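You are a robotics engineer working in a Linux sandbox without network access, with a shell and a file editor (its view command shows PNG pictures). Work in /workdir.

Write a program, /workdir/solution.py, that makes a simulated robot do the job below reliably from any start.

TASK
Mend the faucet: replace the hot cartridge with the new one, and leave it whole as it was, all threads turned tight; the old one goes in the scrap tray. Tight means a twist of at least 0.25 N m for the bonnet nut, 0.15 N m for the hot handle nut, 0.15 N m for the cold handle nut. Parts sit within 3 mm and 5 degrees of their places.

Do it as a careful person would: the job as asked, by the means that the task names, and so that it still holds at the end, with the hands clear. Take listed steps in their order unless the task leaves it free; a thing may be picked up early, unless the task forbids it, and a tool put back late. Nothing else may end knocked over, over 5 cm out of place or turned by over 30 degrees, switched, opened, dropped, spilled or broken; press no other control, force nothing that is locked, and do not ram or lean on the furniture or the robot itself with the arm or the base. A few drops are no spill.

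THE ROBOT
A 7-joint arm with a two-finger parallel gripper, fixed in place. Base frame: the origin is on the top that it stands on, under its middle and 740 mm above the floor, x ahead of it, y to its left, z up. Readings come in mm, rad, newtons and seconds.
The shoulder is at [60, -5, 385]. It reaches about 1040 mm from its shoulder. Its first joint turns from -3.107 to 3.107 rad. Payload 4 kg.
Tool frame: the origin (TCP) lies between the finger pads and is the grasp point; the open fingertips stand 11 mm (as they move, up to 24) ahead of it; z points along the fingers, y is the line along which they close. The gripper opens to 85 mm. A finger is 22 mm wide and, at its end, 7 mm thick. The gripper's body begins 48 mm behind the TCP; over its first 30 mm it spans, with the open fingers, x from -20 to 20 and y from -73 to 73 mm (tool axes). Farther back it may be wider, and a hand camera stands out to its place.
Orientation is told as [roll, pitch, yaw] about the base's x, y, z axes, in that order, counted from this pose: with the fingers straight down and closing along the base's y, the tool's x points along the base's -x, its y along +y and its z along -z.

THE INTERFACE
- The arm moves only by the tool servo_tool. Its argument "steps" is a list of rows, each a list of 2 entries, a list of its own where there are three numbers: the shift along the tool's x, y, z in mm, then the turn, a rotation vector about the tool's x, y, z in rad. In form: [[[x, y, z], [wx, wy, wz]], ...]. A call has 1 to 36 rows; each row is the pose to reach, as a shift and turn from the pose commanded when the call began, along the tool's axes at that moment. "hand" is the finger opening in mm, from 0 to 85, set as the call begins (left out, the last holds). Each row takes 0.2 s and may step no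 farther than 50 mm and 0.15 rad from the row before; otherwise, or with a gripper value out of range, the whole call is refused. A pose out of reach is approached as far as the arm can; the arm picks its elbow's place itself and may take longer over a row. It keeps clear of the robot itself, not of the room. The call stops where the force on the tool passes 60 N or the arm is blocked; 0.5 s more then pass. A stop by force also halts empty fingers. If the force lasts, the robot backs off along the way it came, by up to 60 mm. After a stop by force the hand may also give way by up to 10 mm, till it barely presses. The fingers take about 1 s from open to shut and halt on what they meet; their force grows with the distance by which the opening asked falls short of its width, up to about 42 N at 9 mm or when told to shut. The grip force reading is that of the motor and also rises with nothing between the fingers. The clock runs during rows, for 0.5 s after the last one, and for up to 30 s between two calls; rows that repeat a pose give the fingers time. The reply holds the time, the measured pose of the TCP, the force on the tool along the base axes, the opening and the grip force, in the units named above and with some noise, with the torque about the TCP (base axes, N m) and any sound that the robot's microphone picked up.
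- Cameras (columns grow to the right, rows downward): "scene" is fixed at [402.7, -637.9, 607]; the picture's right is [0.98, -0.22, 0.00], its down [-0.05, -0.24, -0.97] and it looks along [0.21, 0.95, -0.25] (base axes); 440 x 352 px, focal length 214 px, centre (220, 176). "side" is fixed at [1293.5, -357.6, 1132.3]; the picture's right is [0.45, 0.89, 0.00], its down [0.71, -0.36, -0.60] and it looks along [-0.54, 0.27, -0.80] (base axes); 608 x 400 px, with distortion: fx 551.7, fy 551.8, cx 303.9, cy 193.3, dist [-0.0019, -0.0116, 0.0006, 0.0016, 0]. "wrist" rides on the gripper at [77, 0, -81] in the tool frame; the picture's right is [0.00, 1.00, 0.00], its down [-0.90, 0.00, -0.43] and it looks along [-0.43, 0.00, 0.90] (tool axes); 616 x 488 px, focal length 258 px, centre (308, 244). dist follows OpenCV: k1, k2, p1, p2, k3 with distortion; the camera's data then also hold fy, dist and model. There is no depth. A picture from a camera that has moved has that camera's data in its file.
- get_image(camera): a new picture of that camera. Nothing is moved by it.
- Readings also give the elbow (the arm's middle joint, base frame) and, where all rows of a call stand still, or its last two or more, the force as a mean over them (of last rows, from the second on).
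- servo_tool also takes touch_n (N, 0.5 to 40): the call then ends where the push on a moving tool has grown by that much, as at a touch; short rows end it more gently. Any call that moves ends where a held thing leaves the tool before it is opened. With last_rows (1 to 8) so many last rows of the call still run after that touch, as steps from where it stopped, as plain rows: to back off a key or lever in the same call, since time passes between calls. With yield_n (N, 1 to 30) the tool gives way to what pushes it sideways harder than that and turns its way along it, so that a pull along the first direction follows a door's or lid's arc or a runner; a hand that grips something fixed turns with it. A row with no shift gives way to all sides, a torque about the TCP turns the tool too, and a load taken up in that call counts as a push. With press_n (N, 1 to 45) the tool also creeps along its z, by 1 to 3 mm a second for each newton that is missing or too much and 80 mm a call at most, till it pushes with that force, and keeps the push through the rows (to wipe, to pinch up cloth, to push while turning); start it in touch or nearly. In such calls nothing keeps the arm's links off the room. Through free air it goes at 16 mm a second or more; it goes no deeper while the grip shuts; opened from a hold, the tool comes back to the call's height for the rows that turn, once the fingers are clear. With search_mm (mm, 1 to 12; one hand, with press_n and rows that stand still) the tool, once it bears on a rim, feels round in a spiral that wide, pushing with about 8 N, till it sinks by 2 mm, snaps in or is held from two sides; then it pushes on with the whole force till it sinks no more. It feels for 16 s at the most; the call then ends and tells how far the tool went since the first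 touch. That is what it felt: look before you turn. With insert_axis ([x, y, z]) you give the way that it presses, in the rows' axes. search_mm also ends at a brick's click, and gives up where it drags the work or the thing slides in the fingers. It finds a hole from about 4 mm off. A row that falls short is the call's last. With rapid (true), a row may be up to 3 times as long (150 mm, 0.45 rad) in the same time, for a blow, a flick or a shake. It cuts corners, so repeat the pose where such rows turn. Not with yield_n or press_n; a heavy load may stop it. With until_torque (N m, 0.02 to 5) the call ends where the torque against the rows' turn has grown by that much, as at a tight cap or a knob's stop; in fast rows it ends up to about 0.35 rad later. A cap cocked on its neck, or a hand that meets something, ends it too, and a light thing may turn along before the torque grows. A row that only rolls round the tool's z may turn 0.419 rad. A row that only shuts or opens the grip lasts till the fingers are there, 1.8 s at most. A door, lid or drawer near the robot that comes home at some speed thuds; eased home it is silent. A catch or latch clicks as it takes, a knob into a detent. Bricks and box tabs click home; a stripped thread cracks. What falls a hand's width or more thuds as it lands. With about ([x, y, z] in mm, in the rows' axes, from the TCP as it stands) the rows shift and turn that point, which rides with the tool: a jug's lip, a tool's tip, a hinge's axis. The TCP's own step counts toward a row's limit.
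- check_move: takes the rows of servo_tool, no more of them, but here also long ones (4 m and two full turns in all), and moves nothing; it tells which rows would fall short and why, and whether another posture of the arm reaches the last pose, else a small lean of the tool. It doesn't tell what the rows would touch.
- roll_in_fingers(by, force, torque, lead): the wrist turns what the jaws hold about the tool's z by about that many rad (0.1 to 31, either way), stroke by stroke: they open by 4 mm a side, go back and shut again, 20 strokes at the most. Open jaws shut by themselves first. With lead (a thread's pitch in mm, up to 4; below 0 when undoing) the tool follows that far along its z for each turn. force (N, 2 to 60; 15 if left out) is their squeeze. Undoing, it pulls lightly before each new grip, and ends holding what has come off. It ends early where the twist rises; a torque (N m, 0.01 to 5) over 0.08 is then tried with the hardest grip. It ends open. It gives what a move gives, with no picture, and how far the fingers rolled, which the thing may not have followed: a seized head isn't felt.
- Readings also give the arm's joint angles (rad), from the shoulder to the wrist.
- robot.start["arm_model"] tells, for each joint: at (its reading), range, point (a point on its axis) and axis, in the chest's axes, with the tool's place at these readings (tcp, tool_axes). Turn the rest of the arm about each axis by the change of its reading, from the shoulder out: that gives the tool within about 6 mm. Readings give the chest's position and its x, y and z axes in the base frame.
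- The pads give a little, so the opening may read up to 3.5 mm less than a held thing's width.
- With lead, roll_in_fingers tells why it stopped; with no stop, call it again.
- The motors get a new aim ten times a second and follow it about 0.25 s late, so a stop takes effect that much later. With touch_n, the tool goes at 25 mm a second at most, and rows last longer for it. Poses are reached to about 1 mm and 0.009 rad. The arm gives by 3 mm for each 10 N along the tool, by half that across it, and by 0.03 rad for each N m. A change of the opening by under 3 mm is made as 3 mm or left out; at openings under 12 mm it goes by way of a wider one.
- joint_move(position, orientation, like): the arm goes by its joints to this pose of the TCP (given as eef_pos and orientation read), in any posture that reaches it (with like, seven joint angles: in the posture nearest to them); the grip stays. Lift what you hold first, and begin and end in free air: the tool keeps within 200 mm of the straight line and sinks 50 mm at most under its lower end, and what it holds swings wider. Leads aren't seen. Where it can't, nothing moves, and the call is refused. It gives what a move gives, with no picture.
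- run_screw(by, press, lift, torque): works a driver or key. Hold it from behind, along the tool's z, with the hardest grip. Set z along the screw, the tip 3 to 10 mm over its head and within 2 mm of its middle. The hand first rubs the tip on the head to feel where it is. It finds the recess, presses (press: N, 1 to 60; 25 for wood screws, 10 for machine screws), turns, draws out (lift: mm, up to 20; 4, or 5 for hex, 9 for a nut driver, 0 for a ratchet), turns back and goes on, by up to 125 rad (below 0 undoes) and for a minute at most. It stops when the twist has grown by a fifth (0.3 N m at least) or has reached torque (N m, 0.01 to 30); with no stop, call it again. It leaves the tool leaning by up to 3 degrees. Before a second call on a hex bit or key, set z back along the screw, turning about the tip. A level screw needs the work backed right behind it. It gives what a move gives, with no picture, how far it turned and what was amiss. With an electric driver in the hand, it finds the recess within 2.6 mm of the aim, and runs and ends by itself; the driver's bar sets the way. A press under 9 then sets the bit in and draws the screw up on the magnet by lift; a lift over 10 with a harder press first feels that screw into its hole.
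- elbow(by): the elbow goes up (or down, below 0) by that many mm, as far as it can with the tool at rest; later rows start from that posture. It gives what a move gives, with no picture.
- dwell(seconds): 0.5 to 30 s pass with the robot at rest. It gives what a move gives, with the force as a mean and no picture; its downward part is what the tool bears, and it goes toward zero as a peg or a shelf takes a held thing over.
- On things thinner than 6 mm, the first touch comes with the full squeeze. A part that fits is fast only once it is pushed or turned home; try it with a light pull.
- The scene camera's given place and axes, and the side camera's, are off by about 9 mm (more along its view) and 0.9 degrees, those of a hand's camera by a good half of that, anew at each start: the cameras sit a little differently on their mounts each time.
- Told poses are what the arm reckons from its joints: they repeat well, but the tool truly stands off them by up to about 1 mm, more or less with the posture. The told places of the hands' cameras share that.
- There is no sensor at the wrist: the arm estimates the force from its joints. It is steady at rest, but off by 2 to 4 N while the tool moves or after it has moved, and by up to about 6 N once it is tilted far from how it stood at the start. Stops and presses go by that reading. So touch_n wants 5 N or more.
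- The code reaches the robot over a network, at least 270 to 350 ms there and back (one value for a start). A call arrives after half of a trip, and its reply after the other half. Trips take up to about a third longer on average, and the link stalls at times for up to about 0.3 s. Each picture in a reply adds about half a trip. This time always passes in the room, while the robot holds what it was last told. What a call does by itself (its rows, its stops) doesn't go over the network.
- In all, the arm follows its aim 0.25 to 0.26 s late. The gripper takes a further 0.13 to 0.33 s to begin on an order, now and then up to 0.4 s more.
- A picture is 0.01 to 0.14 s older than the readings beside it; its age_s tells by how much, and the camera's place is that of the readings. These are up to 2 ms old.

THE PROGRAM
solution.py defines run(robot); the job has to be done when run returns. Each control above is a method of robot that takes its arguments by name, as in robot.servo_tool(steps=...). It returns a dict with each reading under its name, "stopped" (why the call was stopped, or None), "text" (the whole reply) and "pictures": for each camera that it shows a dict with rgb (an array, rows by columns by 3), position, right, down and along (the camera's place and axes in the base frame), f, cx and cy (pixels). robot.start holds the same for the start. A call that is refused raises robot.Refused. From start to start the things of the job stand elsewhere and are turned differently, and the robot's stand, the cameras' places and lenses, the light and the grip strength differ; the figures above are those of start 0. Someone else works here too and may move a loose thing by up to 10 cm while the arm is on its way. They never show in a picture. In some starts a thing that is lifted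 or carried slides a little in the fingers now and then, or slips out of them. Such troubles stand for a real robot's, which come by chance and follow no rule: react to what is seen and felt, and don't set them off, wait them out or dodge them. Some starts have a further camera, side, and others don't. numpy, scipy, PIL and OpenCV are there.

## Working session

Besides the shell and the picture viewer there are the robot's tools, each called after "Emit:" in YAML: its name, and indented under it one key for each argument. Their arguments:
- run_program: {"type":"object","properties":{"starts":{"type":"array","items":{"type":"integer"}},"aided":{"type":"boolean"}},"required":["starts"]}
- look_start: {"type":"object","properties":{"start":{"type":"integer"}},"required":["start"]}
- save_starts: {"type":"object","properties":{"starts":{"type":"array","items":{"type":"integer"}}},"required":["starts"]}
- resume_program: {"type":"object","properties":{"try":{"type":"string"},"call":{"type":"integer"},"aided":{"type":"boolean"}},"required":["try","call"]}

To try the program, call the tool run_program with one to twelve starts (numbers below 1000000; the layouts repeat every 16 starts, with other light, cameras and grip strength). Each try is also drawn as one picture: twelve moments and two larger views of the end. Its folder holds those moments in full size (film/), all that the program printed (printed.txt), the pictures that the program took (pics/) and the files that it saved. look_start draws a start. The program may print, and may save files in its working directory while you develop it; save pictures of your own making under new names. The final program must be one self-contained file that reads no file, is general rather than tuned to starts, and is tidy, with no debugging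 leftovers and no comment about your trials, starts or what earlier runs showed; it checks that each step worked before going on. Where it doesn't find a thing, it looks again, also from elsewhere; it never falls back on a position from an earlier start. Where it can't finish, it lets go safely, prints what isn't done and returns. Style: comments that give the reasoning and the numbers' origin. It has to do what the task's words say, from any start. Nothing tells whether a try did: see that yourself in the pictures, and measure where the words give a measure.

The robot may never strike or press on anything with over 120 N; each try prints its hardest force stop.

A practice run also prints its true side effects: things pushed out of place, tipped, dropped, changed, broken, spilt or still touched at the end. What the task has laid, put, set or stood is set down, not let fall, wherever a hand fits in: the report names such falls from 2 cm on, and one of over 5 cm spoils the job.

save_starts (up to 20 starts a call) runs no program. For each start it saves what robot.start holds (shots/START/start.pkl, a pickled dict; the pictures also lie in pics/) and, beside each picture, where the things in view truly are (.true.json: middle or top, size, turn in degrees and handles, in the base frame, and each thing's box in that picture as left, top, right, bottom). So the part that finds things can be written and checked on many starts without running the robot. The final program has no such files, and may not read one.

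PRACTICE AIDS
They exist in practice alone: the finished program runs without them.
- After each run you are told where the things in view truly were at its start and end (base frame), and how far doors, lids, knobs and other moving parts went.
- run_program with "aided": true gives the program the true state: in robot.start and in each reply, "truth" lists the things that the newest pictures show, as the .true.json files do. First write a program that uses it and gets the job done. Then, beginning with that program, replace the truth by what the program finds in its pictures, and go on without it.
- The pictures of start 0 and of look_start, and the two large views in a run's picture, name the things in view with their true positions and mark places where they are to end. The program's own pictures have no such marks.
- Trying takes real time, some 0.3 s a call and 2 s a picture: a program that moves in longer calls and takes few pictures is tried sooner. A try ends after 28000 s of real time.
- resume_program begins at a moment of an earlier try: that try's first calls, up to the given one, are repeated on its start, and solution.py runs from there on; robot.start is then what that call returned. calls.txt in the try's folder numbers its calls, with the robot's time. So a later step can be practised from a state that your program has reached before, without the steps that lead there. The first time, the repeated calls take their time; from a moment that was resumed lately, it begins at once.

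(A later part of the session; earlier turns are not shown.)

```bash
cd /workdir && wc -l src/*.py && cat src/e_job.py
```

```text
  112 src/a_geometry.py
  251 src/b_arm.py
  263 src/c_world.py
  413 src/d_vision.py
  739 src/e_job.py
 1778 total


# ---------------------------------------------------------------------------------------- planning

# What the hand keeps from other things: where there is room, where there is enough, and at the least.
ROOMY, ENOUGH, TIGHT = 15.0, 5.0, 2.0
# Above this height of the TCP the hand clears everything on the table, the leaflet (265) included.
HIGH = 340.0
LEANS = (0, 0.15, -0.15, 0.3, -0.3, 0.45, -0.45, 0.65, 0.9)
# Near the table the camera limits the lean to about -0.6 and the wrist to about 1.1. So a part is turned
# by a quarter at a time: taken at one of these leans and set down a quarter turn on.
TURNING_LEANS = (-0.55, -0.45, 1.02)

# A way to take a part: the tool's pose, the grip, the room left to the hand, the attitude in which to set
# the part down, and whether that brings it nearer to being held upright and squarely.
Plan = namedtuple("Plan", "pose grip room rest direct")


def facing(point, roll, pitch=0.0):
    """Tool axes over a point; with roll 0 the camera is on the side away from the base."""
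    return tool_axes(bearing(point) + roll - np.pi, pitch)


def hand_at(point, roll=0.0, pitch=0.0):
    return pulled_into_reach(Pose(np.array(point, float), facing(point, roll, pitch)))


def hand_over(point, height):
    """A pose that shows the point between the fingertips and the picture's top."""
    def off_centre(pose):
        x, _, z = pose.into(point) - CAMERA
        return abs(np.arctan2(-x, z) - 0.25)

    return min((hand_at(vec(*point[:2], height), 0, pitch) for pitch in np.arange(-0.3, 0.71, 0.1)), key=off_centre)


class Bench:
    """Where the things are, and what room they leave."""

    def __init__(self, faucet):
        self.faucet = faucet
        self.tray = self.leaflet = self.table_edge = None
        self.seats = {part: faucet.raised(part.seat) for part in COVERS + (OLD, NEW)}
        self.places = {part: self.seats[part] for part in COVERS + (OLD,)}

    def on_valve(self, place):
        return np.linalg.norm((place.p - self.faucet.p)[:2]) < 15 and place.p[2] > 50

    def in_tray(self, part):
        x, y, z = abs(self.tray.into(self.places[part].out(part.points))).max(axis=0)
        return x < TRAY_HALF[0] and y < TRAY_HALF[1] and z < part.height + TRAY_RIM

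    def solids(self, without=None):
        return ([ROBOT_STAND] + faucet_solids(self.faucet)
                + (leaflet_solids(self.leaflet) if self.leaflet else [])
                + (tray_solids(self.tray) if self.tray else [])
                + [solid for part, place in self.places.items() if part is not without for solid in part.solids(place)])

    def tops(self):
        return [TABLE, tray_floor(self.tray), deck_board(self.faucet)]

    def suspects(self, views, part):
        """Points where the pictures show something unknown, the most striking first."""
        xs, ys = np.arange(-420, 720, 3.0), np.arange(self.table_edge + 12, 420, 3.0)
        grid = self.faucet.out(np.stack([*np.meshgrid(xs, ys), np.zeros((len(ys), len(xs)))], axis=-1))
        solids = self.solids(without=part) + [tray_floor(self.tray)]
        found = [spot for top in self.tops() for spot in odd_spots(views, grid, top, min(part.size, 22), solids)]
        return [point for _, point in sorted(found, key=lambda spot: -spot[0]) if np.linalg.norm(point) < 1000]

    def identify(self, views, part, guesses):
        """The best fit that starts from one of these places. On the valve it may rise, elsewhere slide."""
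        def free(place):
            yaw = [0.15 * UP] if part.spoke or not on_end(place) else []
            return freedoms([5 * UP] if self.on_valve(place) else 3 * np.eye(3)[:2], yaw)

        fits = [refine(views, part, guess, free(guess), self.solids(without=part)) for guess in guesses]
        return max(fits, key=lambda fit: fit.score, default=NO_FIT)

    def loosen(self, views, part, fit):
        """A part that leans on something fits clearly better once it is free to tilt and rise."""
        turns = 0.2 * fit.place.R.T[:2 + bool(part.spoke)]
        loose = refine(views, part, fit.place, freedoms(4 * np.eye(3), turns), self.solids(without=part))
        return loose if loose.score > 1.15 * fit.score else fit

    def fit_at(self, views, part, point):
        """The best fit of the part at rest on whatever lies under the point."""
        top = max((top for top in self.tops() if top.top < point[2] and top.distance(vec(*point[:2], top.top)) < 1),
                  key=lambda top: top.top)
        solids = self.solids(without=part)
        views = views_of(views, point, solids)
        return self.identify(views, part, scan(views, part, vec(*point[:2], top.top), top, solids))

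    def fit_on_valve(self, views, part):
        """It may have dropped back over the stem, unless what it would hide there shows better than it does."""
        seat = self.seats[part]
        views = views_of(views, seat.out(part.height * UP), [])
        standing = [attitude for attitude in part.attitudes if attitude[2, 2] > 0.9] if views else []
        fit = self.identify(views, part, [Pose(seat.p + rise * UP, R) for rise in (2, 12) for R in standing[::2]])
        if fit.place and part not in COVERS:
            fit = self.loosen(views, part, fit)
        hidden = [(other, place) for other, place in self.places.items()
                  if other is not part and fit.place and part.contains(fit.place.into(place.out(other.middle)))]
        return fit if all(self.identify(views, other, [place]).score < fit.score for other, place in hidden) else NO_FIT

    def keeps_off_shelf(self, pose):
        """The arm's links reach up to 95 mm from the line between its joints."""
        return wall_shelf(self.faucet).distance(np.linspace(elbow_of(pose), wrist_of(pose), 4)).min() > 110

    def route(self, start, goal, points, roll):
        """Rows up, across and down, as low as the things on the way allow."""
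        solids = self.solids() + [TABLE]
        for height in np.arange(min(start.p[2], goal.p[2]), HIGH + 120, 20):
            a, b = (pulled_into_reach(pose.raised(max(height - pose.p[2], 0))) for pose in (start, goal))
            across = [a] + sweep(a, b, 22, roll)
            if clearance(solids, across, points) >= 10 and all(map(self.keeps_off_shelf, across[1:])):
                return straight(start, a, 20) + across + straight(b, goal, 20)
        raise Mishap("there is no free way for the hand")

    def vantage(self, point, roll, distance):
        """A pose that shows the point just beyond the fingertips, from this far or as near as there is room."""
        solids = self.solids() + [TABLE]
        for farther, pitch in product(np.arange(0, 250, 30), (0, 0.3)):
            R = facing(point, roll, pitch)
            pose = pulled_into_reach(Pose(point - R @ (CAMERA + (distance + farther) * vec(-0.3, 0, 0.95)), R))
            if clearance(solids, [pose], hand_points(85)) > 25:
                return pose if self.keeps_off_shelf(pose.raised(40)) else None
        return None

    def room_for(self, pose, grip):
        """What the open hand keeps from other things on its way to the pose."""
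        if not in_reach(pose) or not self.keeps_off_shelf(pose.raised(100)):
            return -np.inf
        hover = pose.backed(grip.way_in)
        way = [pose, pose.backed(grip.way_in / 2), hover, hover.raised(30), hover.raised(70)]
        return min(clearance(self.solids(without=grip.part), way, hand_points(grip.opening)), ROOMY)

    def plan(self, part, place, lean, aside=0.0, higher=0.0, turning=False):
        """The best yaw for a grip of this kind, or None. The fingers close level and square to the part's axis."""
        tilt = place.tilt
        quarters = int(tilt > 2) if turning else round(tilt / (TURN / 4))
        if part.spoke:
            # Upright it is held between its spokes; otherwise by their ends, which leaning pads can reach.
            first, count = place.yaw + (tilt < STANDING) * TURN / 8, 4
        else:
            first, count = (place.yaw, 24) if on_end(place) else (np.arctan2(*place.axis[1::-1]), 2)
        plans = []
        for yaw in first + np.arange(count) * TURN / count:
            R = tool_axes(yaw, lean)
            sideways = unit((R[:, 0] * (0.5 - lean) if on_end(place) else place.axis) * [1, 1, 0])
            # The handle cannot lie on its side; set on edge a little past upright, it tips onto its underside.
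            turn = rot(swing(place.axis, (UP, unit(sideways + 0.25 * UP * bool(part.spoke)), -UP)[quarters]))
            pose, grip = grip_on(part, place, R, aside, higher, turn[2])
            hand, body = pose.out(hand_points(round(grip.width))), place.out(part.points)
            if all((hand @ up).min() > (body @ up).min() for up in (UP, turn[2])):
                direct = turning or (tilt < STANDING and not (lean or aside or higher))
                plans.append(Plan(pose, grip, self.room_for(pose, grip), turn @ place.R, direct))
        return max(plans, key=lambda plan: plan.room - lean_and_roll(plan.pose)[1] ** 2, default=None)

    def strongest_plan(self, part, place):
        """The grip that leans the wrist nearest to the base, where its own weight loads the shoulder least."""
        grips = [grip_on(part, place, facing(place.p, roll, lean), higher=8)
                 for lean, roll in product(np.arange(0, 0.91, 0.05), np.arange(-0.6, 0.61, 0.15))]
        plans = (Plan(pose, grip, self.room_for(pose, grip), place.R, False)
                 for pose, grip in sorted(grips, key=lambda option: stretch(wrist_of(option[0]))))
        return next((plan for plan in plans if plan.room >= ENOUGH), None)

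    def plans(self, part, place):
        """Ways to take the part that leave the hand some room: direct ones, then ever more awkward ones."""
        # Stretched out to 690 the arm lifts only 13 N, and a cartridge's seals may hold with more.
        if part not in COVERS and self.on_valve(place) and stretch(place.p) > 520:
            yield from filter(None, [self.strongest_plan(part, place)])
            return
        standing = place.tilt < STANDING
        kinds = [] if standing else [(lean, 0, 0, True) for lean in TURNING_LEANS]
        asides, highers = (0,) if part.spoke else (0, 6, -6), (0, 10) if standing and part.height > 50 else (0,)
        kinds += sorted(product(LEANS, asides, highers), key=lambda kind: abs(kind[0]) + abs(kind[1]) / 25 + kind[2] / 30)
        cramped = []
        for plan in filter(None, (self.plan(part, place, *kind) for kind in kinds)):
            if plan.room >= ENOUGH:
                yield plan
            elif plan.room >= TIGHT:
                cramped.append(plan)
        yield from sorted(cramped, key=lambda plan: -plan.room)

    def stance(self, grip, place):
        """The best tool pose with the held part at the place, at any yaw that will do, and the room there."""
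        # The handle goes back as it was, spoke for spoke, unless the wrist cannot turn that far.
        count, weight = (4, 6) if grip.part.spoke and self.on_valve(place) else (24, 1)
        poses = [(abs(spin), leaned_into_reach(place.spun(spin, place.out(grip.part.middle)) @ grip.held.inverse()))
                 for spin in wrap(np.arange(count) * TURN / count)]
        rated = [(self.room_for(pose, grip), spin, pose) for spin, pose in poses]
        room, _, pose = max(rated, key=lambda option: option[0] - weight * option[1] - lean_and_roll(option[2])[1] ** 2)
        return pose, room

    def free_spots(self, part, near):
        """Places on the table, best first: near the point, with room all round, and well off the edge."""
        grid = np.array(list(product(np.arange(-400, 601, 15), np.arange(self.table_edge + 52, 320, 15), [0.0])))
        spots = self.faucet.out(grid)
        solids = self.solids(without=part) + [tray_floor(self.tray)]
        # The hand needs room over the new cartridge while all the rest stands about.
        solids += [post(self.places[NEW], 0, 0, 50, 0, 80)] if part is not NEW and NEW in self.places else []
        room = np.min([solid.distance(spots + height * UP) for solid in solids for height in (5, 50)], axis=0)
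        reach = stretch(spots)
        cost = (np.linalg.norm((spots - near)[:, :2], axis=1) + 3 * np.maximum(70 - room, 0)
                + 1.5 * np.maximum(self.table_edge + 110 - grid[:, 1], 0))
        usable = (room > 45) & (reach > REACH[0] + 15) & (reach < REACH[1] - 40)
        return spots[usable][np.argsort(cost[usable])]

    def parking(self, grip, rest, near):
        """A tool pose that rests the held part on the table where it can be taken again directly."""
        for spot in self.free_spots(grip.part, near):
            pose, room = self.stance(grip, grip.part.resting(rest, spot))
            place = upright(spot) if grip.part.spoke else pose @ grip.held
            kind = (0,) if place.tilt < STANDING else (TURNING_LEANS[0], 0, 0, True)
            again = room >= 10 and self.plan(grip.part, place, *kind)
            if again and again.room >= 8:
                return pose
        raise Failure(f"there is no room on the table for the {grip.part.name}")

    def tray_stance(self, grip, rest):
        """A tool pose that rests the held part in the tray, as near to its middle as can be; or None."""
        spots = np.array(list(product((0, -20, 20, -40, 40), (0, -13, 13, -26, 26), [TRAY_FLOOR])))
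        for spot in spots[np.argsort(np.linalg.norm(spots, axis=1))]:
            pose, room = self.stance(grip, grip.part.resting(rest, self.tray.out(spot)))
            if room >= 8 and clearance(self.solids(without=grip.part), [pose], grip.body) >= 8:
                return pose
        return None

    def way_out(self, start, grip):
        """Rows that lift the held part by 60 mm, first sideways where something overhangs it."""
        start, solids, options = start.raised(3), self.solids(), []
        for shift in np.vstack([np.zeros(3)] + [ring(distance, 12) for distance in (10, 25, 45)]):
            aside = start.shifted(shift)
            rows = straight(start, aside, 5) + straight(aside, pulled_into_reach(aside.raised(60)), 10)
            room = min(clearance(solids, rows, hand_points(round(grip.width))), clearance(solids, rows, grip.body) + 4, 8)
            above = min(clearance(solids, rows[-6:] + [rows[-1].raised(50)], grip.body), 8)
            options.append((room + above - 0.03 * np.linalg.norm(shift), rows))
        return [start] + max(options, key=lambda option: option[0])[1]


# --------------------------------------------------------------------------------------------- job

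# Both threads take four turns. A stroke of the wrist goes from this roll to its opposite.
THREAD_TURNS, STROKE_ROLL = 4, 2.2
# The share of its outline that a part's edges must match.
MATCH = 0.25
# The score that a part needs in three close pictures: about half of what the smallest gets in shadow.
< truncated lines 255-417 >
...rt] = fit.place
        else:
            self.search(part, place.out(part.middle))
        return fit.agreement > MATCH

    # -- taking and leaving

    def hover(self, pose, grip):
        self.arm.grip(grip.opening)
        self.travel(pulled_into_reach(pose.backed(grip.way_in)))

    def go_round(self, pose, grip):
        """From above the part to the pose, with the open fingers round it."""
        self.arm.settle(pulled_into_reach(pose.backed(grip.way_in - 4)))
        if self.arm.feel(pose, 8, 4):
            raise Mishap("the fingers met something on their way to it")

    def close_on(self, width):
        self.arm.grip(0)
        if abs(self.arm.opening - width) > 5:
            raise Mishap(f"the fingers closed to {self.arm.opening:.0f} mm, not to {width:.0f}")

    def carry(self, grip, rest):
        self.grip, self.rest, self.arm.loaded = grip, rest, True
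        del self.bench.places[grip.part]

    def let_go(self, place):
        grip, self.grip, self.arm.loaded = self.grip, None, False
        self.bench.places[grip.part] = place
        self.arm.grip(grip.opening)
        self.back_off(grip.way_in)

    def back_off(self, distance):
        goal = pulled_into_reach(self.arm.aim.backed(distance))
        self.arm.line(goal, 10)
        if np.linalg.norm(self.arm.pose.p - goal.p) > 2:
            self.arm.settle(goal)

    def approach(self, part, suits):
        """Comes to rest just over the part, wherever it has got to, and returns the plan for taking it."""
        places = self.bench.places
        for _ in range(5):
            # A fallen part is taken at a lean, from where the camera sees it too flatly to place it.
            if places[part].tilt > STANDING:
                self.relocate(part)
            plans = [self.bench.plans(part, places[part]) for _ in range(2)]
            plan = next(chain(filter(suits, plans[0]), plans[1]), None)
            if plan is None:
                raise Failure(f"the hand cannot get at the {part.name}")
            self.hover(plan.pose, plan.grip)
            if self.bench.on_valve(places[part]) or places[part].tilt > STANDING:
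                return plan
            before = places[part].out(part.points)
            if self.track(part) and np.linalg.norm(places[part].out(part.points) - before, axis=1).max() < 5:
                return plan._replace(pose=places[part] @ plan.grip.held.inverse())
        raise Mishap("it was never where it had been seen")

    def take(self, part, suits=bool):
        """Picks the part up as it lies; True if it is then held upright and squarely."""
        place = self.bench.places[part]
        if self.bench.on_valve(place) and part.lead:
            self.unscrew(part)
            self.lift_off()
            return True
        plan = self.approach(part, suits)
        self.go_round(plan.pose, plan.grip)
        self.close_on(plan.grip.width)
        # The pads have brought the part to their middle; a picture tells where it sits along them.
        tool, place = self.arm.pose, self.bench.places[part]
        place = place.shifted(-tool.into(place.out(part.middle))[1] * tool.R[:, 1])
        if not self.bench.on_valve(place) and place.tilt < STANDING:
            free = freedoms([2 * np.cross(tool.R[:, 1], UP)], [0.08 * UP] if part.spoke else [])
            fit = refine([self.look()], part, place, free)
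            place = fit.place if fit.agreement > MATCH else place
        self.carry(plan.grip._replace(held=tool.inverse() @ place), rot(swing(place.axis, plan.rest[:, 2])) @ place.R)
        self.lift_off()
        return plan.direct and place.tilt < STANDING

    def lift_off(self):
        start, place = self.arm.aim, self.arm.aim @ self.grip.held
        if not self.bench.on_valve(place):
            return self.arm.glide(self.bench.way_out(start, self.grip))
        # Carefully at first: the cartridge's seals hold it for 15 mm, and a cover has little play on the stem.
        rise = max(self.entry(self.grip.part) + 14 - place.p[2], 0)
        if not self.arm.shove(min(rise, 18), 45):
            self.let_go(place)
            raise Mishap("it sticks on the valve")
        self.arm.line(leaned_into_reach(start.raised(rise)), 8)

    @staticmethod
    def entry(part):
        """The height that its foot passes as it leaves the valve: the stem's top, or the bore's."""
        return STEM_TOP if part in COVERS else BORE_TOP

    def set_down(self, pose):
        """Lowers the held part until it bears, however it sits in the fingers, and lets go."""
        self.travel(pulled_into_reach(pose.raised(SLIDE + 5)))
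        self.arm.settle(pulled_into_reach(pose.raised(SLIDE)))
        if not self.arm.feel(leaned_into_reach(pose.raised(-16))):
            raise Mishap("it did not come to rest where it should")
        self.let_go((self.arm.pose @ self.grip.held).raised(pose.p[2] - self.arm.pose.p[2]))

    def park(self):
        self.set_down(self.bench.parking(self.grip, self.rest, self.arm.aim.p))

    # -- the threads

    def on_thread(self, part, place, roll):
        return grip_on(part, place, facing(place.p, roll))

    def regrip(self, part, roll, raised):
        """Lets the threaded part be, rolls the wrist back and grips it again."""
        self.arm.grip(part.width + 9)
        self.arm.stroke(self.arm.roll - roll)
        self.arm.settle(self.on_thread(part, self.bench.seats[part].raised(raised), roll)[0])
        self.close_on(part.width)

    def unscrew(self, part):
        """Turns until the thread is run out and a light pull lifts the part."""
        seat = self.bench.seats[part]
        pose, grip = self.on_thread(part, seat, -STROKE_ROLL)
        self.hover(pose.raised(self.bench.places[part].p[2] - seat.p[2]), grip)
        self.go_round(pose, grip)
        self.close_on(part.width)
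        for turned in 2 * STROKE_ROLL * np.arange(1, 12):
            self.arm.stroke(-2 * STROKE_ROLL, part.lead)
            raised, pose = part.lead * min(turned / TURN, THREAD_TURNS), self.arm.aim
            if turned > THREAD_TURNS * TURN:
                if not self.arm.feel(leaned_into_reach(pose.raised(6)), 8, 1.5):
                    place = seat.raised(raised).spun(turned, seat.p)
                    return self.carry(grip._replace(held=pose.inverse() @ place), place.R)
                self.arm.line(pose)
            self.regrip(part, -STROKE_ROLL, raised)
        raise Failure(f"the {part.name} does not come off")

    def screw_on(self, part):
        """Quick strokes to just short of the seat; the rest is left to the twist."""
        left = (THREAD_TURNS - 0.15) * TURN
        while True:
            angle = min(self.arm.roll + STROKE_ROLL, left)
            self.arm.stroke(angle, part.lead)
            left -= angle
            if left < 0.01:
                return
            self.regrip(part, STROKE_ROLL, part.lead * left / TURN)

    def twist_home(self, part, place, angle):
        """Tightens until the nut twice running stands more than its twist; less more if the pads slip."""
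        stood = 0
        for margin in (1.6, 1.6, 1.6, 1.2, 1.2, 1.2):
            pose, grip = self.on_thread(part, place, 1.0)
            self.arm.grip(part.width + 9)
            self.arm.stroke(self.arm.roll - 1.0)
            self.arm.settle(pose)
            stood = stood + 1 if self.arm.twist(angle, margin * part.tight, part.lead) else 0
            if stood == 2:
                break
        self.back_off(grip.way_in)
        if stood < 2:
            raise Mishap("it did not get tight")

    # -- putting on

    def check_grip(self):
        """A slide along the pads shows as a shift up or down the picture; a still part's fit keeps to 0.4 mm."""
        view, place = self.look(), self.arm.pose @ self.grip.held
        fit = refine([view], self.grip.part, place, freedoms([4 * view.tool.R[:, 0]]))
        if fit.agreement < MATCH or np.linalg.norm(fit.place.p - place.p) > 1.2:
            raise Mishap("it has slid in the fingers")

    def put_on(self, part):
        """Lowers the held part over the stem, or into the valve, until it bears."""
        place = self.bench.seats[part].raised(part.lead * THREAD_TURNS)
        rise = self.entry(part) - place.p[2]
        self.travel(leaned_into_reach(self.bench.stance(self.grip, place)[0].raised(rise + SLIDE)))
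        self.check_grip()
        pose, _ = self.bench.stance(self.grip, place)
        self.arm.settle(leaned_into_reach(pose.raised(rise + 6)))
        # The cartridge bears on its seals 15 mm before it is home.
        early = 18 if part is NEW else 2
        for _ in range(4):
            self.arm.feel(leaned_into_reach(pose.raised(-6)), 6, 2.5)
            if self.arm.pose.p[2] < pose.p[2] + early:
                return
            # The fits are under 1 mm, so it may have caught on an edge: feel round for the hole, then centre again.
            self.arm.find_hole()
            self.arm.follow([leaned_into_reach(pose.raised(self.arm.pose.p[2] - pose.p[2] + 1.5))])
        if self.arm.pose.p[2] > pose.p[2] + early + 4:
            raise Mishap("it did not go on")

    def check_stem(self):
        """Touches the stem with the shut fingers; their height then tells whether the cartridge is home."""
        self.arm.grip(0)
        self.arm.feel(leaned_into_reach(self.arm.aim.backed(-35)))
        top = self.arm.pose.out([0, 0, tip_lead(0)])[2]
        self.back_off(20)
        if abs(top - STEM_TOP) > 2.5:
            raise Mishap(f"its stem ends {top - STEM_TOP:.1f} mm from where it should")

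    def check_seat(self, part):
        """The part is on the stem, so one picture tells its height."""
        seat = self.bench.seats[part]
        fit = self.bench.identify([self.look()], part, [seat])
        if fit.agreement < MATCH or abs(fit.place.p[2] - seat.p[2]) > 2.5 or abs(wrap(fit.place.yaw - seat.yaw)) > 0.06:
            raise Mishap("it does not sit in its place")

    # -- the steps

    def take_off(self, part):
        while self.bench.places[part].out(part.points)[:, 2].min() > TRAY_RIM:
            self.take(part)
            self.park()
            self.track(part)

    def scrap(self, part):
        bench = self.bench
        if not bench.in_tray(part):
            self.take(part, lambda plan: bench.tray_stance(plan.grip, plan.rest))
            self.set_down(self.over_tray())
            self.track(part)
        if not bench.in_tray(part):
            raise Mishap("it did not stay in the tray")

    def over_tray(self):
        """Carries the part to the tray, wherever that has got to, and returns the pose that sets it down there."""
        bench = self.bench
        for _ in range(4):
            pose, before = bench.tray_stance(self.grip, self.rest), bench.tray
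            if pose is None:
                raise Mishap("this grip does not reach into the tray")
            self.find_tray([self.look_from(pulled_into_reach(pose.raised(70)))], before.p, 130)
            if np.linalg.norm(bench.tray.p - before.p) < 8:
                return bench.tray_stance(self.grip, self.rest) or pose
        raise Mishap("the tray was not where it had been seen")

    def take_squarely(self, part):
        """A part that has fallen or stands in a corner is first set up on a free spot."""
        for _ in range(6):
            if self.take(part):
                return
            self.park()
            # What has been turned may tip or roll when it is let go.
            self.relocate(part)
        raise Mishap("it could not be gripped squarely")

    def fit(self, part):
        self.take_squarely(part)
        self.put_on(part)
        if part.lead:
            self.grip, self.arm.loaded = None, False
            self.bench.places[part] = self.bench.seats[part]
            self.screw_on(part)
            self.twist_home(part, self.bench.seats[part], 4.0)
        else:
            if part is NEW:
                self.arm.shove(-30, 35)
            self.let_go(self.bench.seats[part])
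        if part is NEW:
            self.check_stem()
        else:
            self.check_seat(part)

    def check_cold(self):
        """The cold nut was not undone, but it has to be tight as well."""
        place = self.bench.faucet @ upright([VALVE_SPACING, 0, NUT.seat])
        pose, grip = self.on_thread(NUT, place, 1.0)
        self.hover(pose, grip)
        self.go_round(pose, grip)
        self.twist_home(NUT, place, 0.4)

    def free_hand(self):
        """Parks what is still held and backs away from what is not; True if a part was parked."""
        self.arm.loaded = bool(self.grip) and self.arm.opening > 3
        if self.arm.loaded:
            self.lift_off()
            self.park()
            return True
        self.grip = None
        self.arm.grip(min(self.arm.opening + 20, 85))
        self.back_off(45)
        return False

    def persist(self, step, *parts):
        """Runs a step; after a mishap it frees the hand, finds the step's part again and starts over."""
        for attempt in range(12):
            try:
                if attempt:
                    # A part that has fallen needs a moment to come to rest.
                    self.arm.wait(2)
                    near = self.arm.pose.p
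                    if not self.free_hand():
                        for part in parts:
                            self.search(part, near)
                return step(*parts)
            except Mishap as mishap:
                print(f"{' '.join(part.name for part in parts) or 'cold handle nut'}: {mishap}")
        raise Failure("twelve attempts went wrong")

    def steps(self):
        """The job: what each step is called, the step, and its part."""
        return ([(f"taking off the {part.name}", self.take_off, part) for part in COVERS]
                + [("scrapping the old cartridge", self.scrap, OLD)]
                + [(f"fitting the {part.name}", self.fit, part) for part in (NEW,) + COVERS[::-1]]
                + [("checking the cold handle nut", self.check_cold)])

    def stand_clear(self):
        """Leaves the hand empty and high. What cannot be parked is lowered until it bears before it is let go."""
        with suppress(Failure):
            if self.grip:
                self.free_hand()
        self.arm.loaded = False
        if self.grip:
            self.arm.feel(self.arm.aim.raised(-self.arm.aim.p[2]))
        self.arm.grip(min(self.arm.opening + 20, 85))
        back = pulled_into_reach(self.arm.aim.backed(40))
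        self.arm.follow(straight(self.arm.aim, back, 10) + straight(back, pulled_into_reach(back.raised(max(HIGH - back.p[2], 0))), 20))


def run(robot):
    job = Job(robot)
    to_do = job.steps()
    try:
        job.survey(job.find_faucet())
        while to_do:
            job.persist(*to_do[0][1:])
            to_do.pop(0)
        print("The faucet is mended.")
    except (Failure, robot.Refused) as problem:
        print(f"Stopped: {problem}. Not done: {', '.join(name for name, *_ in to_do)}.")
    job.stand_clear()
```

```bash
cd /workdir && cat src/a_geometry.py src/b_arm.py
```

```text
"""Replaces the hot cartridge of a two-handle faucet.

The hot side comes apart from the top (handle nut, cross handle, trim bell, bonnet nut), the parts wait
on the table, the old cartridge goes into the scrap tray, and the stack is rebuilt round the new one.
Everything is found with the wrist camera, whose mount is calibrated on the faucet itself.
Lengths are in mm, angles in rad, forces in N, all in the base frame unless a name says otherwise.
"""
from collections import namedtuple
from contextlib import suppress
from dataclasses import dataclass, replace
from functools import cached_property, lru_cache
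from itertools import chain, product

import cv2
import numpy as np
from scipy import ndimage, optimize
from scipy.spatial.transform import Rotation

UP = np.array([0.0, 0.0, 1.0])
TURN = 2 * np.pi


class Failure(Exception):
    """A step that could not be completed."""


class Mishap(Failure):
    """A grip that missed or was lost, or a thing that was not where it had been: worth another try."""


# ---------------------------------------------------------------------------------------- geometry

def vec(*values):
    return np.array(values, float)


def unit(v):
    return v / np.linalg.norm(v, axis=-1, keepdims=True)


def wrap(angle):
    return (angle + np.pi) % TURN - np.pi


def rot(rotvec):
    return Rotation.from_rotvec(rotvec).as_matrix()


def rotvec(R):
    return Rotation.from_matrix(R).as_rotvec()


def swing(a, b):
    """Rotation vector of the shortest turn from direction a to direction b."""
    axis = np.cross(a, b)
    sine = np.linalg.norm(axis)
    if sine < 1e-9:
        return np.zeros(3) if a @ b > 0 else np.pi * unit(np.cross(a, [0.6, 0.8, 0.1]))
    return axis / sine * np.arctan2(sine, a @ b)


class Pose(namedtuple("Pose", "p R")):
    """A frame: its origin p, and its axes as the columns of R."""

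    def __matmul__(self, other):
        return Pose(self.p + self.R @ other.p, self.R @ other.R)

    def inverse(self):
        return Pose(-self.R.T @ self.p, self.R.T)

    def out(self, points):
        """Points given in this frame, told in its parent frame."""
        return np.asarray(points, float) @ self.R.T + self.p

    def into(self, points):
        return (np.asarray(points, float) - self.p) @ self.R

    def raised(self, height):
        return Pose(self.p + height * UP, self.R)

    def shifted(self, shift):
        return Pose(self.p + shift, self.R)

    def backed(self, distance):
        return Pose(self.p - distance * self.axis, self.R)

    def spun(self, angle, about):
        """This frame, turned about the upright line through a point."""
        R = rot(angle * UP)
        return Pose(about + R @ (self.p - about), R @ self.R)

    @property
    def axis(self):
        return self.R[:, 2]

    @property
    def tilt(self):
        return np.arccos(np.clip(self.R[2, 2], -1, 1))

    @property
    def yaw(self):
        return np.arctan2(self.R[1, 0], self.R[0, 0])


def upright(p, yaw=0.0):
    return Pose(np.array(p, float), rot(yaw * UP))


def ring(radius, count, height=0.0):
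    angles = np.arange(count) * TURN / count
    return np.column_stack([radius * np.cos(angles), radius * np.sin(angles), np.full(count, height)])

# --------------------------------------------------------------------------------------------- arm

FINGERS_DOWN = np.diag([-1.0, 1.0, -1.0])
# From arm_model: the shoulder, the wrist centre's distance behind the TCP, and how near and far the
# elbow's range lets that centre be (243 and 735), less a margin.
SHOULDER = vec(60, 0, 385)
WRIST_BACK = 309.5
CAMERA = vec(77, 0, -81)
REACH = (246.0, 720.0)
# The elbow with the upper arm upright, and the forearm's length. A wrist nearer to that point would lean the
# upper arm backward, toward the post and the shelves behind the robot.
UPPER_ARM, FOREARM = 420.0, 314.0
ELBOW_UP = SHOULDER + UPPER_ARM * UP
# The last joint ends at 3.05; well before that the arm helps it by swinging its elbow far out.
ROLL_LIMIT = 2.5


def tool_axes(yaw, pitch=0.0):
    """Fingers down, then leaned about their closing line: a positive pitch raises the camera."""
    return rot(yaw * UP) @ FINGERS_DOWN @ rot([0, pitch, 0])


def wrist_of(pose):
    return pose.p - WRIST_BACK * pose.axis


def bearing(point):
    return np.arctan2(point[1] - SHOULDER[1], point[0] - SHOULDER[0])


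def lean_and_roll(pose):
    """The tool's lean from straight down, and the last joint's angle with the elbow straight up."""
    lean = swing(-UP, pose.axis)
    level = rot(-lean) @ pose.R @ FINGERS_DOWN
    return lean, wrap(np.arctan2(level[1, 0], level[0, 0]) - bearing(wrist_of(pose)) + np.pi)


def shortfall(pose):
    """The shift that brings the wrist to where the arm can have it."""
    wrist = wrist_of(pose)
    outward = unit((wrist - SHOULDER) * [1, 1, 0])
    nearest = np.sqrt(max(FOREARM ** 2 - (wrist - ELBOW_UP)[2] ** 2, 0))
    offset = wrist - SHOULDER + outward * max(nearest - (wrist - SHOULDER) @ outward, 0)
    return SHOULDER + unit(offset) * np.clip(np.linalg.norm(offset), *REACH) - wrist


def elbow_of(pose):
    """Where the elbow is when it is not swung aside."""
    offset = wrist_of(pose) - SHOULDER
    distance = np.linalg.norm(offset)
    rise = np.arccos(np.clip((distance ** 2 + UPPER_ARM ** 2 - FOREARM ** 2) / (2 * distance * UPPER_ARM), -1, 1))
    return SHOULDER + UPPER_ARM * rot(rise * unit(np.cross(offset, UP))) @ unit(offset)


def in_reach(pose):
    """The wrist bends by 2.04 at most. A lean turns the fifth joint, which uses up roll of the seventh."""
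    lean, roll = lean_and_roll(pose)
    return (np.linalg.norm(shortfall(pose)) < 1 and pose.axis @ unit(wrist_of(pose) - elbow_of(pose)) > np.cos(1.9)
            and abs(roll) <= ROLL_LIMIT - max(np.linalg.norm(lean) - 0.15, 0))


def stretch(points):
    return np.linalg.norm((points - SHOULDER)[..., :2], axis=-1)


def pulled_into_reach(pose):
    return Pose(pose.p + shortfall(pose), pose.R)


def leaned_into_reach(pose):
    """Makes up for the last 10 mm of reach by leaning the tool about its fingertips; the pads take that."""
    shift = shortfall(pose)
    shift *= 10 / max(np.linalg.norm(shift), 10)
    tips, R = pose.out([0, 0, 20]), rot(np.cross(shift, pose.axis) / WRIST_BACK) @ pose.R
    return Pose(tips - 20 * R[:, 2], R)


def tip_lead(opening):
    """How far the fingertips stand ahead of the TCP: 11 when open, 24 when shut, on links 57 long."""
    return 24.0 - 54.0 * (1 - np.sqrt(1 - (opening / 114.3 - 0.094) ** 2))


def straight(a, b, step):
    """Rows on the straight way from a to b."""
    turn = rotvec(a.R.T @ b.R)
    count = int(max(np.linalg.norm(b.p - a.p) / step, np.linalg.norm(turn) / 0.12)) + 1
    return [Pose(a.p + (b.p - a.p) * s, a.R @ rot(turn * s)) for s in np.arange(1, count + 1) / count]


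def sweep(a, b, step, roll_a=None):
    """Rows from a to b that swing the wrist round the shoulder and keep the last joint in its range."""
    def coordinates(pose):
        lean, roll = lean_and_roll(pose)
        wrist = wrist_of(pose)
        return np.r_[stretch(wrist), bearing(wrist), pose.p[2], roll, lean]

    def pose_at(c):
        R = rot(c[4:]) @ tool_axes(c[3] + c[1] - np.pi)
        p = SHOULDER + c[0] * vec(np.cos(c[1]), np.sin(c[1]), 0) + WRIST_BACK * R[:, 2]
        return pulled_into_reach(Pose(vec(p[0], p[1], c[2]), R))

    start, end = coordinates(a), coordinates(b)
    if roll_a is not None:
        start[3] = roll_a
    change = end - start
    angle = abs(change[3] + change[1]) + np.linalg.norm(change[4:])
    count = int(max(1.2 * np.linalg.norm(b.p - a.p) / step, angle / 0.12)) + 1
    return [pose_at(start + change * k / count) for k in range(1, count)] + [b]


class Arm:
    """Absolute moves on top of servo_tool, whose rows count from the pose last commanded."""

    def __init__(self, robot):
        self.robot = robot
        self.reply = robot.start
        self.aim = self.pose
        self.loaded = False
        self.shelf = None

    @property
    def pose(self):
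        R = Rotation.from_euler("xyz", self.reply["orientation"]).as_matrix() @ FINGERS_DOWN
        return Pose(np.array(self.reply["eef_pos"], float), R)

    @property
    def roll(self):
        joint = self.reply["joint angles"][6]
        return joint + wrap(lean_and_roll(self.aim)[1] - joint)

    @property
    def opening(self):
        return self.reply["opening"]

    @property
    def contorted(self):
        """A lean past the forearm's line can leave the wrist folded the other way, its roll half a turn off."""
        return abs(wrap(self.reply["joint angles"][4])) > 2

    def servo(self, rows, end, **options):
        """One call that ends on the pose end; True if it got there."""
        self.reply = self.robot.servo_tool(steps=[[list(map(float, v)) for v in row] for row in rows], **options)
        done = not self.reply["stopped"] and "out of reach" not in self.reply["text"]
        self.aim = end if done else self.pose
        if self.loaded and (self.opening < 3 or "left the tool" in self.reply["text"]):
            raise Mishap("it slipped out of the fingers")
        return done

    def follow(self, poses, **options):
        """Runs the poses as rows and comes to rest on the last; False if it was stopped on the way."""
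        poses = list(poses)
        while poses:
            # 22 rows of 0.12 rad keep each row's rotation vector under half a turn.
            batch, poses = poses[:22], poses[22:]
            steps = [self.aim.inverse() @ pose for pose in batch]
            rows = [(step.p, rotvec(step.R)) for step in steps]
            if not self.servo(rows + rows[-1:] * (not poses), batch[-1], **options):
                return False
        return True

    def trust_reading(self, share):
        """In free air a miss is partly joint friction, partly a wrong idea of the commanded pose."""
        miss = self.aim.inverse() @ self.pose
        turn = rotvec(miss.R)
        if np.linalg.norm(miss.p) > 2.5 or np.linalg.norm(turn) > 0.025:
            share = 1.0
        self.aim = self.aim @ Pose(miss.p * share, rot(turn * share))

    def glide(self, poses):
        """A move through free air. If something stops it, it goes back by three rows."""
        way = [self.aim] + poses
        # The elbow swings aside by itself as the wrist rolls, so near the shelf it is watched every few rows.
        watched = self.shelf is not None and self.shelf.distance(SHOULDER) < UPPER_ARM + 60
        count = 5 if watched else len(poses)
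        for first in range(0, len(poses), count):
            if watched and self.shelf.distance(self.reply["elbow"]) < min(self.shelf.distance(elbow_of(self.aim)) - 20, 180):
                self.reply = self.robot.elbow(by=300)
            if not self.follow(poses[first:first + count]):
                why = self.reply["stopped"] or "out of reach"
                reached = np.argmin([np.linalg.norm(pose.out(CAMERA) - self.pose.out(CAMERA)) for pose in way])
                self.follow(straight(self.aim, way[max(reached - 3, 0)], 10))
                raise Mishap("the arm was stopped in free air: " + why)
        self.trust_reading(0.3)

    def line(self, goal, step=30.0):
        self.glide(straight(self.aim, goal, step))

    def settle(self, goal):
        """Goes to the goal, and again if the joints' friction left it over 0.9 mm or 0.009 rad away."""
        for _ in range(3):
            self.line(goal)
            miss = goal.inverse() @ self.pose
            if max(np.linalg.norm(miss.p), 100 * np.linalg.norm(rotvec(miss.R))) <= 0.9:
                break

    def stroke(self, angle, lead=0.0):
        """Rolls the tool about its z (clockwise from above), advancing by the lead for each turn."""
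        count = int(abs(angle) / 0.4) + 1
        rows = [(vec(0, 0, lead * a / TURN), vec(0, 0, a)) for a in angle * np.arange(1, count + 1) / count]
        if not self.servo(rows, self.aim @ Pose(rows[-1][0], rot(rows[-1][1]))):
            raise Mishap("the wrist was stopped in a turn")

    def twist(self, angle, torque, lead):
        """Turns a nut on by the angle at most, and opens; True if it stood the torque."""
        self.reply = self.robot.roll_in_fingers(by=angle, force=40, torque=torque, lead=lead)
        self.aim = self.pose
        return "rose to the torque" in (self.reply["stopped"] or "")

    def feel(self, goal, force=6.0, step=2.0):
        """Goes slowly toward the goal; True if a touch ended the move."""
        return not self.follow(straight(self.aim, goal, step), touch_n=force)

    def shove(self, height, force):
        """Works the tool straight up or down by the height; False if that takes more than the force.

        Under load the arm gives sideways too, which would cock a part in its bore. So each short step is
        aimed anew from the reading, and at the end the load is let off.
        """
        start, way, done = self.aim, np.sign(height), False
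        for _ in range(16):
            gone = self.pose.p[2] - start.p[2]
            done = (height - gone) * way < 1
            if done or -way * self.reply["contact_force"][2] > force:
                break
            self.follow([self.aim @ self.pose.inverse() @ leaned_into_reach(start.raised(gone + 4 * way))])
        self.follow(straight(self.aim, self.pose, 5))
        return done

    def find_hole(self):
        """Feels round for 3 mm under a light push."""
        self.follow([self.aim] * 14, press_n=8, search_mm=3)
        self.aim = self.pose

    def unfold(self, toward):
        """Goes high up, then by the joints into the plain posture: elbow up, fingers down, facing the point."""
        self.follow([pulled_into_reach(pose) for pose in straight(self.aim, self.aim.raised(420 - self.aim.p[2]), 25)])
        angle = float(bearing(toward))
        position = [60 + 450 * np.cos(angle), 450 * np.sin(angle), 420]
        with suppress(self.robot.Refused):
            self.reply = self.robot.joint_move(position=list(map(float, position)), orientation=[0, 0, wrap(angle + np.pi)],
                                               like=[angle, 0.3, 0, 1.5, 0, 1.3, 0])
        self.aim = self.pose

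    def grip(self, opening):
        self.servo([(np.zeros(3), np.zeros(3))], self.aim, hand=float(opening))

    def wait(self, seconds):
        self.reply = self.robot.dwell(seconds=seconds)

    def picture(self):
        return self.robot.get_image(camera="wrist")["pictures"]["wrist"]
```

```bash
cd /workdir && sed -n 245,425p src/e_job.py
```

```text
# The share of its outline that a part's edges must match.
MATCH = 0.25
# The score that a part needs in three close pictures: about half of what the smallest gets in shadow.
EVIDENCE = 60.0
# A held part may slide down unnoticed, by up to about the length of the pads; this much is kept free under it.
SLIDE = 35.0


class Job:
    def __init__(self, robot):
        self.arm = Arm(robot)
        self.mount_error = upright([0, 0, 0])
        self.bench = self.grip = self.rest = None

    # -- looking

    def travel(self, goal):
        points = hand_points(round(self.arm.opening))
        if self.grip:
            points = np.vstack([points, self.grip.body, self.grip.body - (SLIDE - 10) * self.arm.aim.R[2]])
        for _ in range(2):
            if self.arm.contorted:
                self.arm.unfold(self.bench.faucet.out([VALVE_SPACING / 2, 0, 0]))
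            self.arm.glide(self.bench.route(self.arm.aim, goal, points, self.arm.roll))
            # Only with the fingers down does the work need the whole of the wrist's roll.
            if not self.arm.contorted or goal.axis[2] > -0.95:
                break

    def look(self):
        return View(self.arm.picture(), self.arm.pose, self.arm.opening, self.mount_error)

    def look_from(self, pose):
        if self.bench:
            self.travel(pose)
        else:
            self.arm.glide(sweep(self.arm.aim, pose, 35, self.arm.roll))
        return self.look()

    def look_round(self, point, distance):
        rolls = vec(1.4, 0, -1.4) * (1 if self.arm.roll > 0 else -1)
        poses = [self.bench.vantage(point, roll, distance) for roll in rolls]
        return [self.look_from(pose) for pose in poses if pose]

    def find_faucet(self):
        """Looks from the start, then from ahead of the base, in a widening round."""
        def lookouts():
            yield self.look()
            for angle, roll in ((0, 0), (0, -1.3), (0, 1.3), (-0.5, 0), (0.5, 0), (1, 0), (-1, 0)):
                yield self.look_from(hand_at(vec(60 + 400 * np.cos(angle), 400 * np.sin(angle), HIGH + 20), roll, 0.3))

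        for view in lookouts():
            for guess in spot_faucet(view):
                overviews = self.measure_faucet(guess)
                if overviews:
                    return overviews
        raise Failure("the faucet was not found")

    def measure_faucet(self, guess):
        """Calibrates on the index discs, from high up along the deck and then from all round the hot one."""
        sightings = []

        def sight(pose):
            view = self.look_from(pose)
            for disc, colour in ((HOT_DISC, view.red), (COLD_DISC, view.blue)):
                for centre in find_discs(view, colour, guess.out(disc), 40)[:1]:
                    sightings.append((view, disc, view.project(centre)))
            return view

        overviews = [sight(hand_over(guess.out([x, 0, 0]), HIGH)) for x in (340, 120, -80)]
        if len(sightings) < 3:
            return None
        self.mount_error, guess, _ = calibrate(sightings, guess)
        close_ups = [sight(hand_at(guess.out([0, 0, height]), roll)) for roll, height in
                     ((-1, 290), (-1.4, 240), (-2.1, 180), (-1.05, 180), (0, 180), (1.05, 180), (2.1, 180), (1.4, 240))]
        self.mount_error, faucet, miss = calibrate(sightings, guess)
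        if miss > 1.5 or len(sightings) < 8:
            return None
        for view in overviews + close_ups:
            view.camera = view.told @ self.mount_error
        self.bench, self.arm.shelf = Bench(faucet), wall_shelf(faucet)
        # The handle turns freely on the stem, so the way that its spokes point has to be noted.
        guesses = [self.bench.seats[HANDLE].spun(yaw, faucet.p) for yaw in np.arange(-0.6, 0.7, 0.4)]
        fit = max((refine(close_ups[1:], HANDLE, guess, freedoms([UP], [0.2 * UP]), NUT.solids(self.bench.seats[NUT]))
                   for guess in guesses), key=lambda fit: fit.score)
        self.bench.seats[HANDLE] = self.bench.places[HANDLE] = upright(guesses[0].p, fit.place.yaw)
        return overviews

    def survey(self, views):
        bench = self.bench
        leaflet, score = find_leaflet(views, bench.faucet)
        bench.leaflet = leaflet if score > 0.3 else None
        bench.table_edge = find_table_edge(views, bench.faucet)
        self.find_tray(views, bench.faucet.out([150, 50, 0]), 450)
        if not self.find_in(views, NEW, []):
            self.search(NEW, bench.faucet.out([250, 0, 0]))

    def find_tray(self, views, near, within):
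        lookouts = [self.bench.faucet.out([x, y, 0]) for x in (450, 150, -200) for y in (0, 200)]
        while True:
            tray, score = find_tray(views, near, within)
            if score > 0.5:
                self.bench.tray = tray
                return
            if not lookouts:
                raise Failure("the scrap tray was not found")
            near, within = lookouts.pop(0), 250
            views = [self.look_from(hand_over(near, HIGH))]

    def examine(self, part, guess):
        """Looks closely at a place from three sides, and notes the part's place if it is there."""
        bench, middle = self.bench, guess.out(part.middle)
        bench.places[part] = guess
        views = self.look_round(middle, 175)
        del bench.places[part]
        fit = bench.fit_on_valve(views, part) if bench.on_valve(guess) else bench.fit_at(views, part, middle)
        if fit.score < 0.5 * EVIDENCE:
            return False
        fit = bench.loosen(views, part, fit)
        if fit.score < EVIDENCE or fit.agreement < 1.2 * MATCH:
            return False
        overturned = part.spoke and shows_underside(views, fit.place)
        bench.places[part] = fit.place @ Pose(2 * part.middle, rot([np.pi, 0, 0])) if overturned else fit.place
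        return True

    def find_in(self, views, part, tried):
        """Examines the two likeliest places of the part in these pictures, apart from those tried before."""
        def new(point):
            return all(np.linalg.norm(point - other) > 30 for other in tried)

        bench = self.bench
        fits = [bench.fit_at(views, part, point) for point in list(filter(new, bench.suspects(views, part)))[:5]]
        for fit in sorted(fits + [bench.fit_on_valve(views, part)], key=lambda fit: -fit.score)[:2]:
            if fit.score > 0.5 * EVIDENCE and new(fit.place.out(part.middle)):
                if self.examine(part, fit.place):
                    return True
                tried.append(fit.place.out(part.middle))
        return False

    def search(self, part, near):
        """Looks for a lost part round this point, then over the rest of the table."""
        bench, tried = self.bench, []
        bench.places.pop(part, None)
        grid = bench.faucet.out(list(product(np.arange(-300, 601, 200), (bench.table_edge + 60, 90, 250), [0])))
        room = np.min([solid.distance(grid) for solid in bench.solids() if solid.top > 100], axis=0)
        grid = grid[(np.linalg.norm(grid, axis=1) < 900) & (room > 30)]
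        for centre in [near * [1, 1, 0], *sorted(grid, key=lambda point: np.linalg.norm(point - near))]:
            views = self.look_round(centre, 290)
            if views and self.find_in(views, part, tried):
                return
        raise Failure(f"the {part.name} was not found")

    def relocate(self, part):
        place = self.bench.places[part]
        if not self.examine(part, place):
            self.search(part, place.out(part.middle))

    def track(self, part):
        """Notes where the part is now; True if one picture from here showed it within 20 mm of its noted place."""
        view, place = self.look(), self.bench.places[part]
        shifts = level_grid(np.zeros(3), 20, 2.0).reshape(-1, 3)
        best = shifts[Sketch(view, part, place).score(freedoms(shifts), 1).argmax()]
        fit = self.bench.identify([view], part, [place, place.shifted(best)])
        if fit.shown < 0.3:
            return True
        if fit.agreement > MATCH:
            self.bench.places[part] = fit.place
        else:
            self.search(part, place.out(part.middle))
        return fit.agreement > MATCH

    # -- taking and leaving

    def hover(self, pose, grip):
        self.arm.grip(grip.opening)
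        self.travel(pulled_into_reach(pose.backed(grip.way_in)))

    def go_round(self, pose, grip):
        """From above the part to the pose, with the open fingers round it."""
        self.arm.settle(pulled_into_reach(pose.backed(grip.way_in - 4)))
        if self.arm.feel(pose, 8, 4):
            raise Mishap("the fingers met something on their way to it")
```

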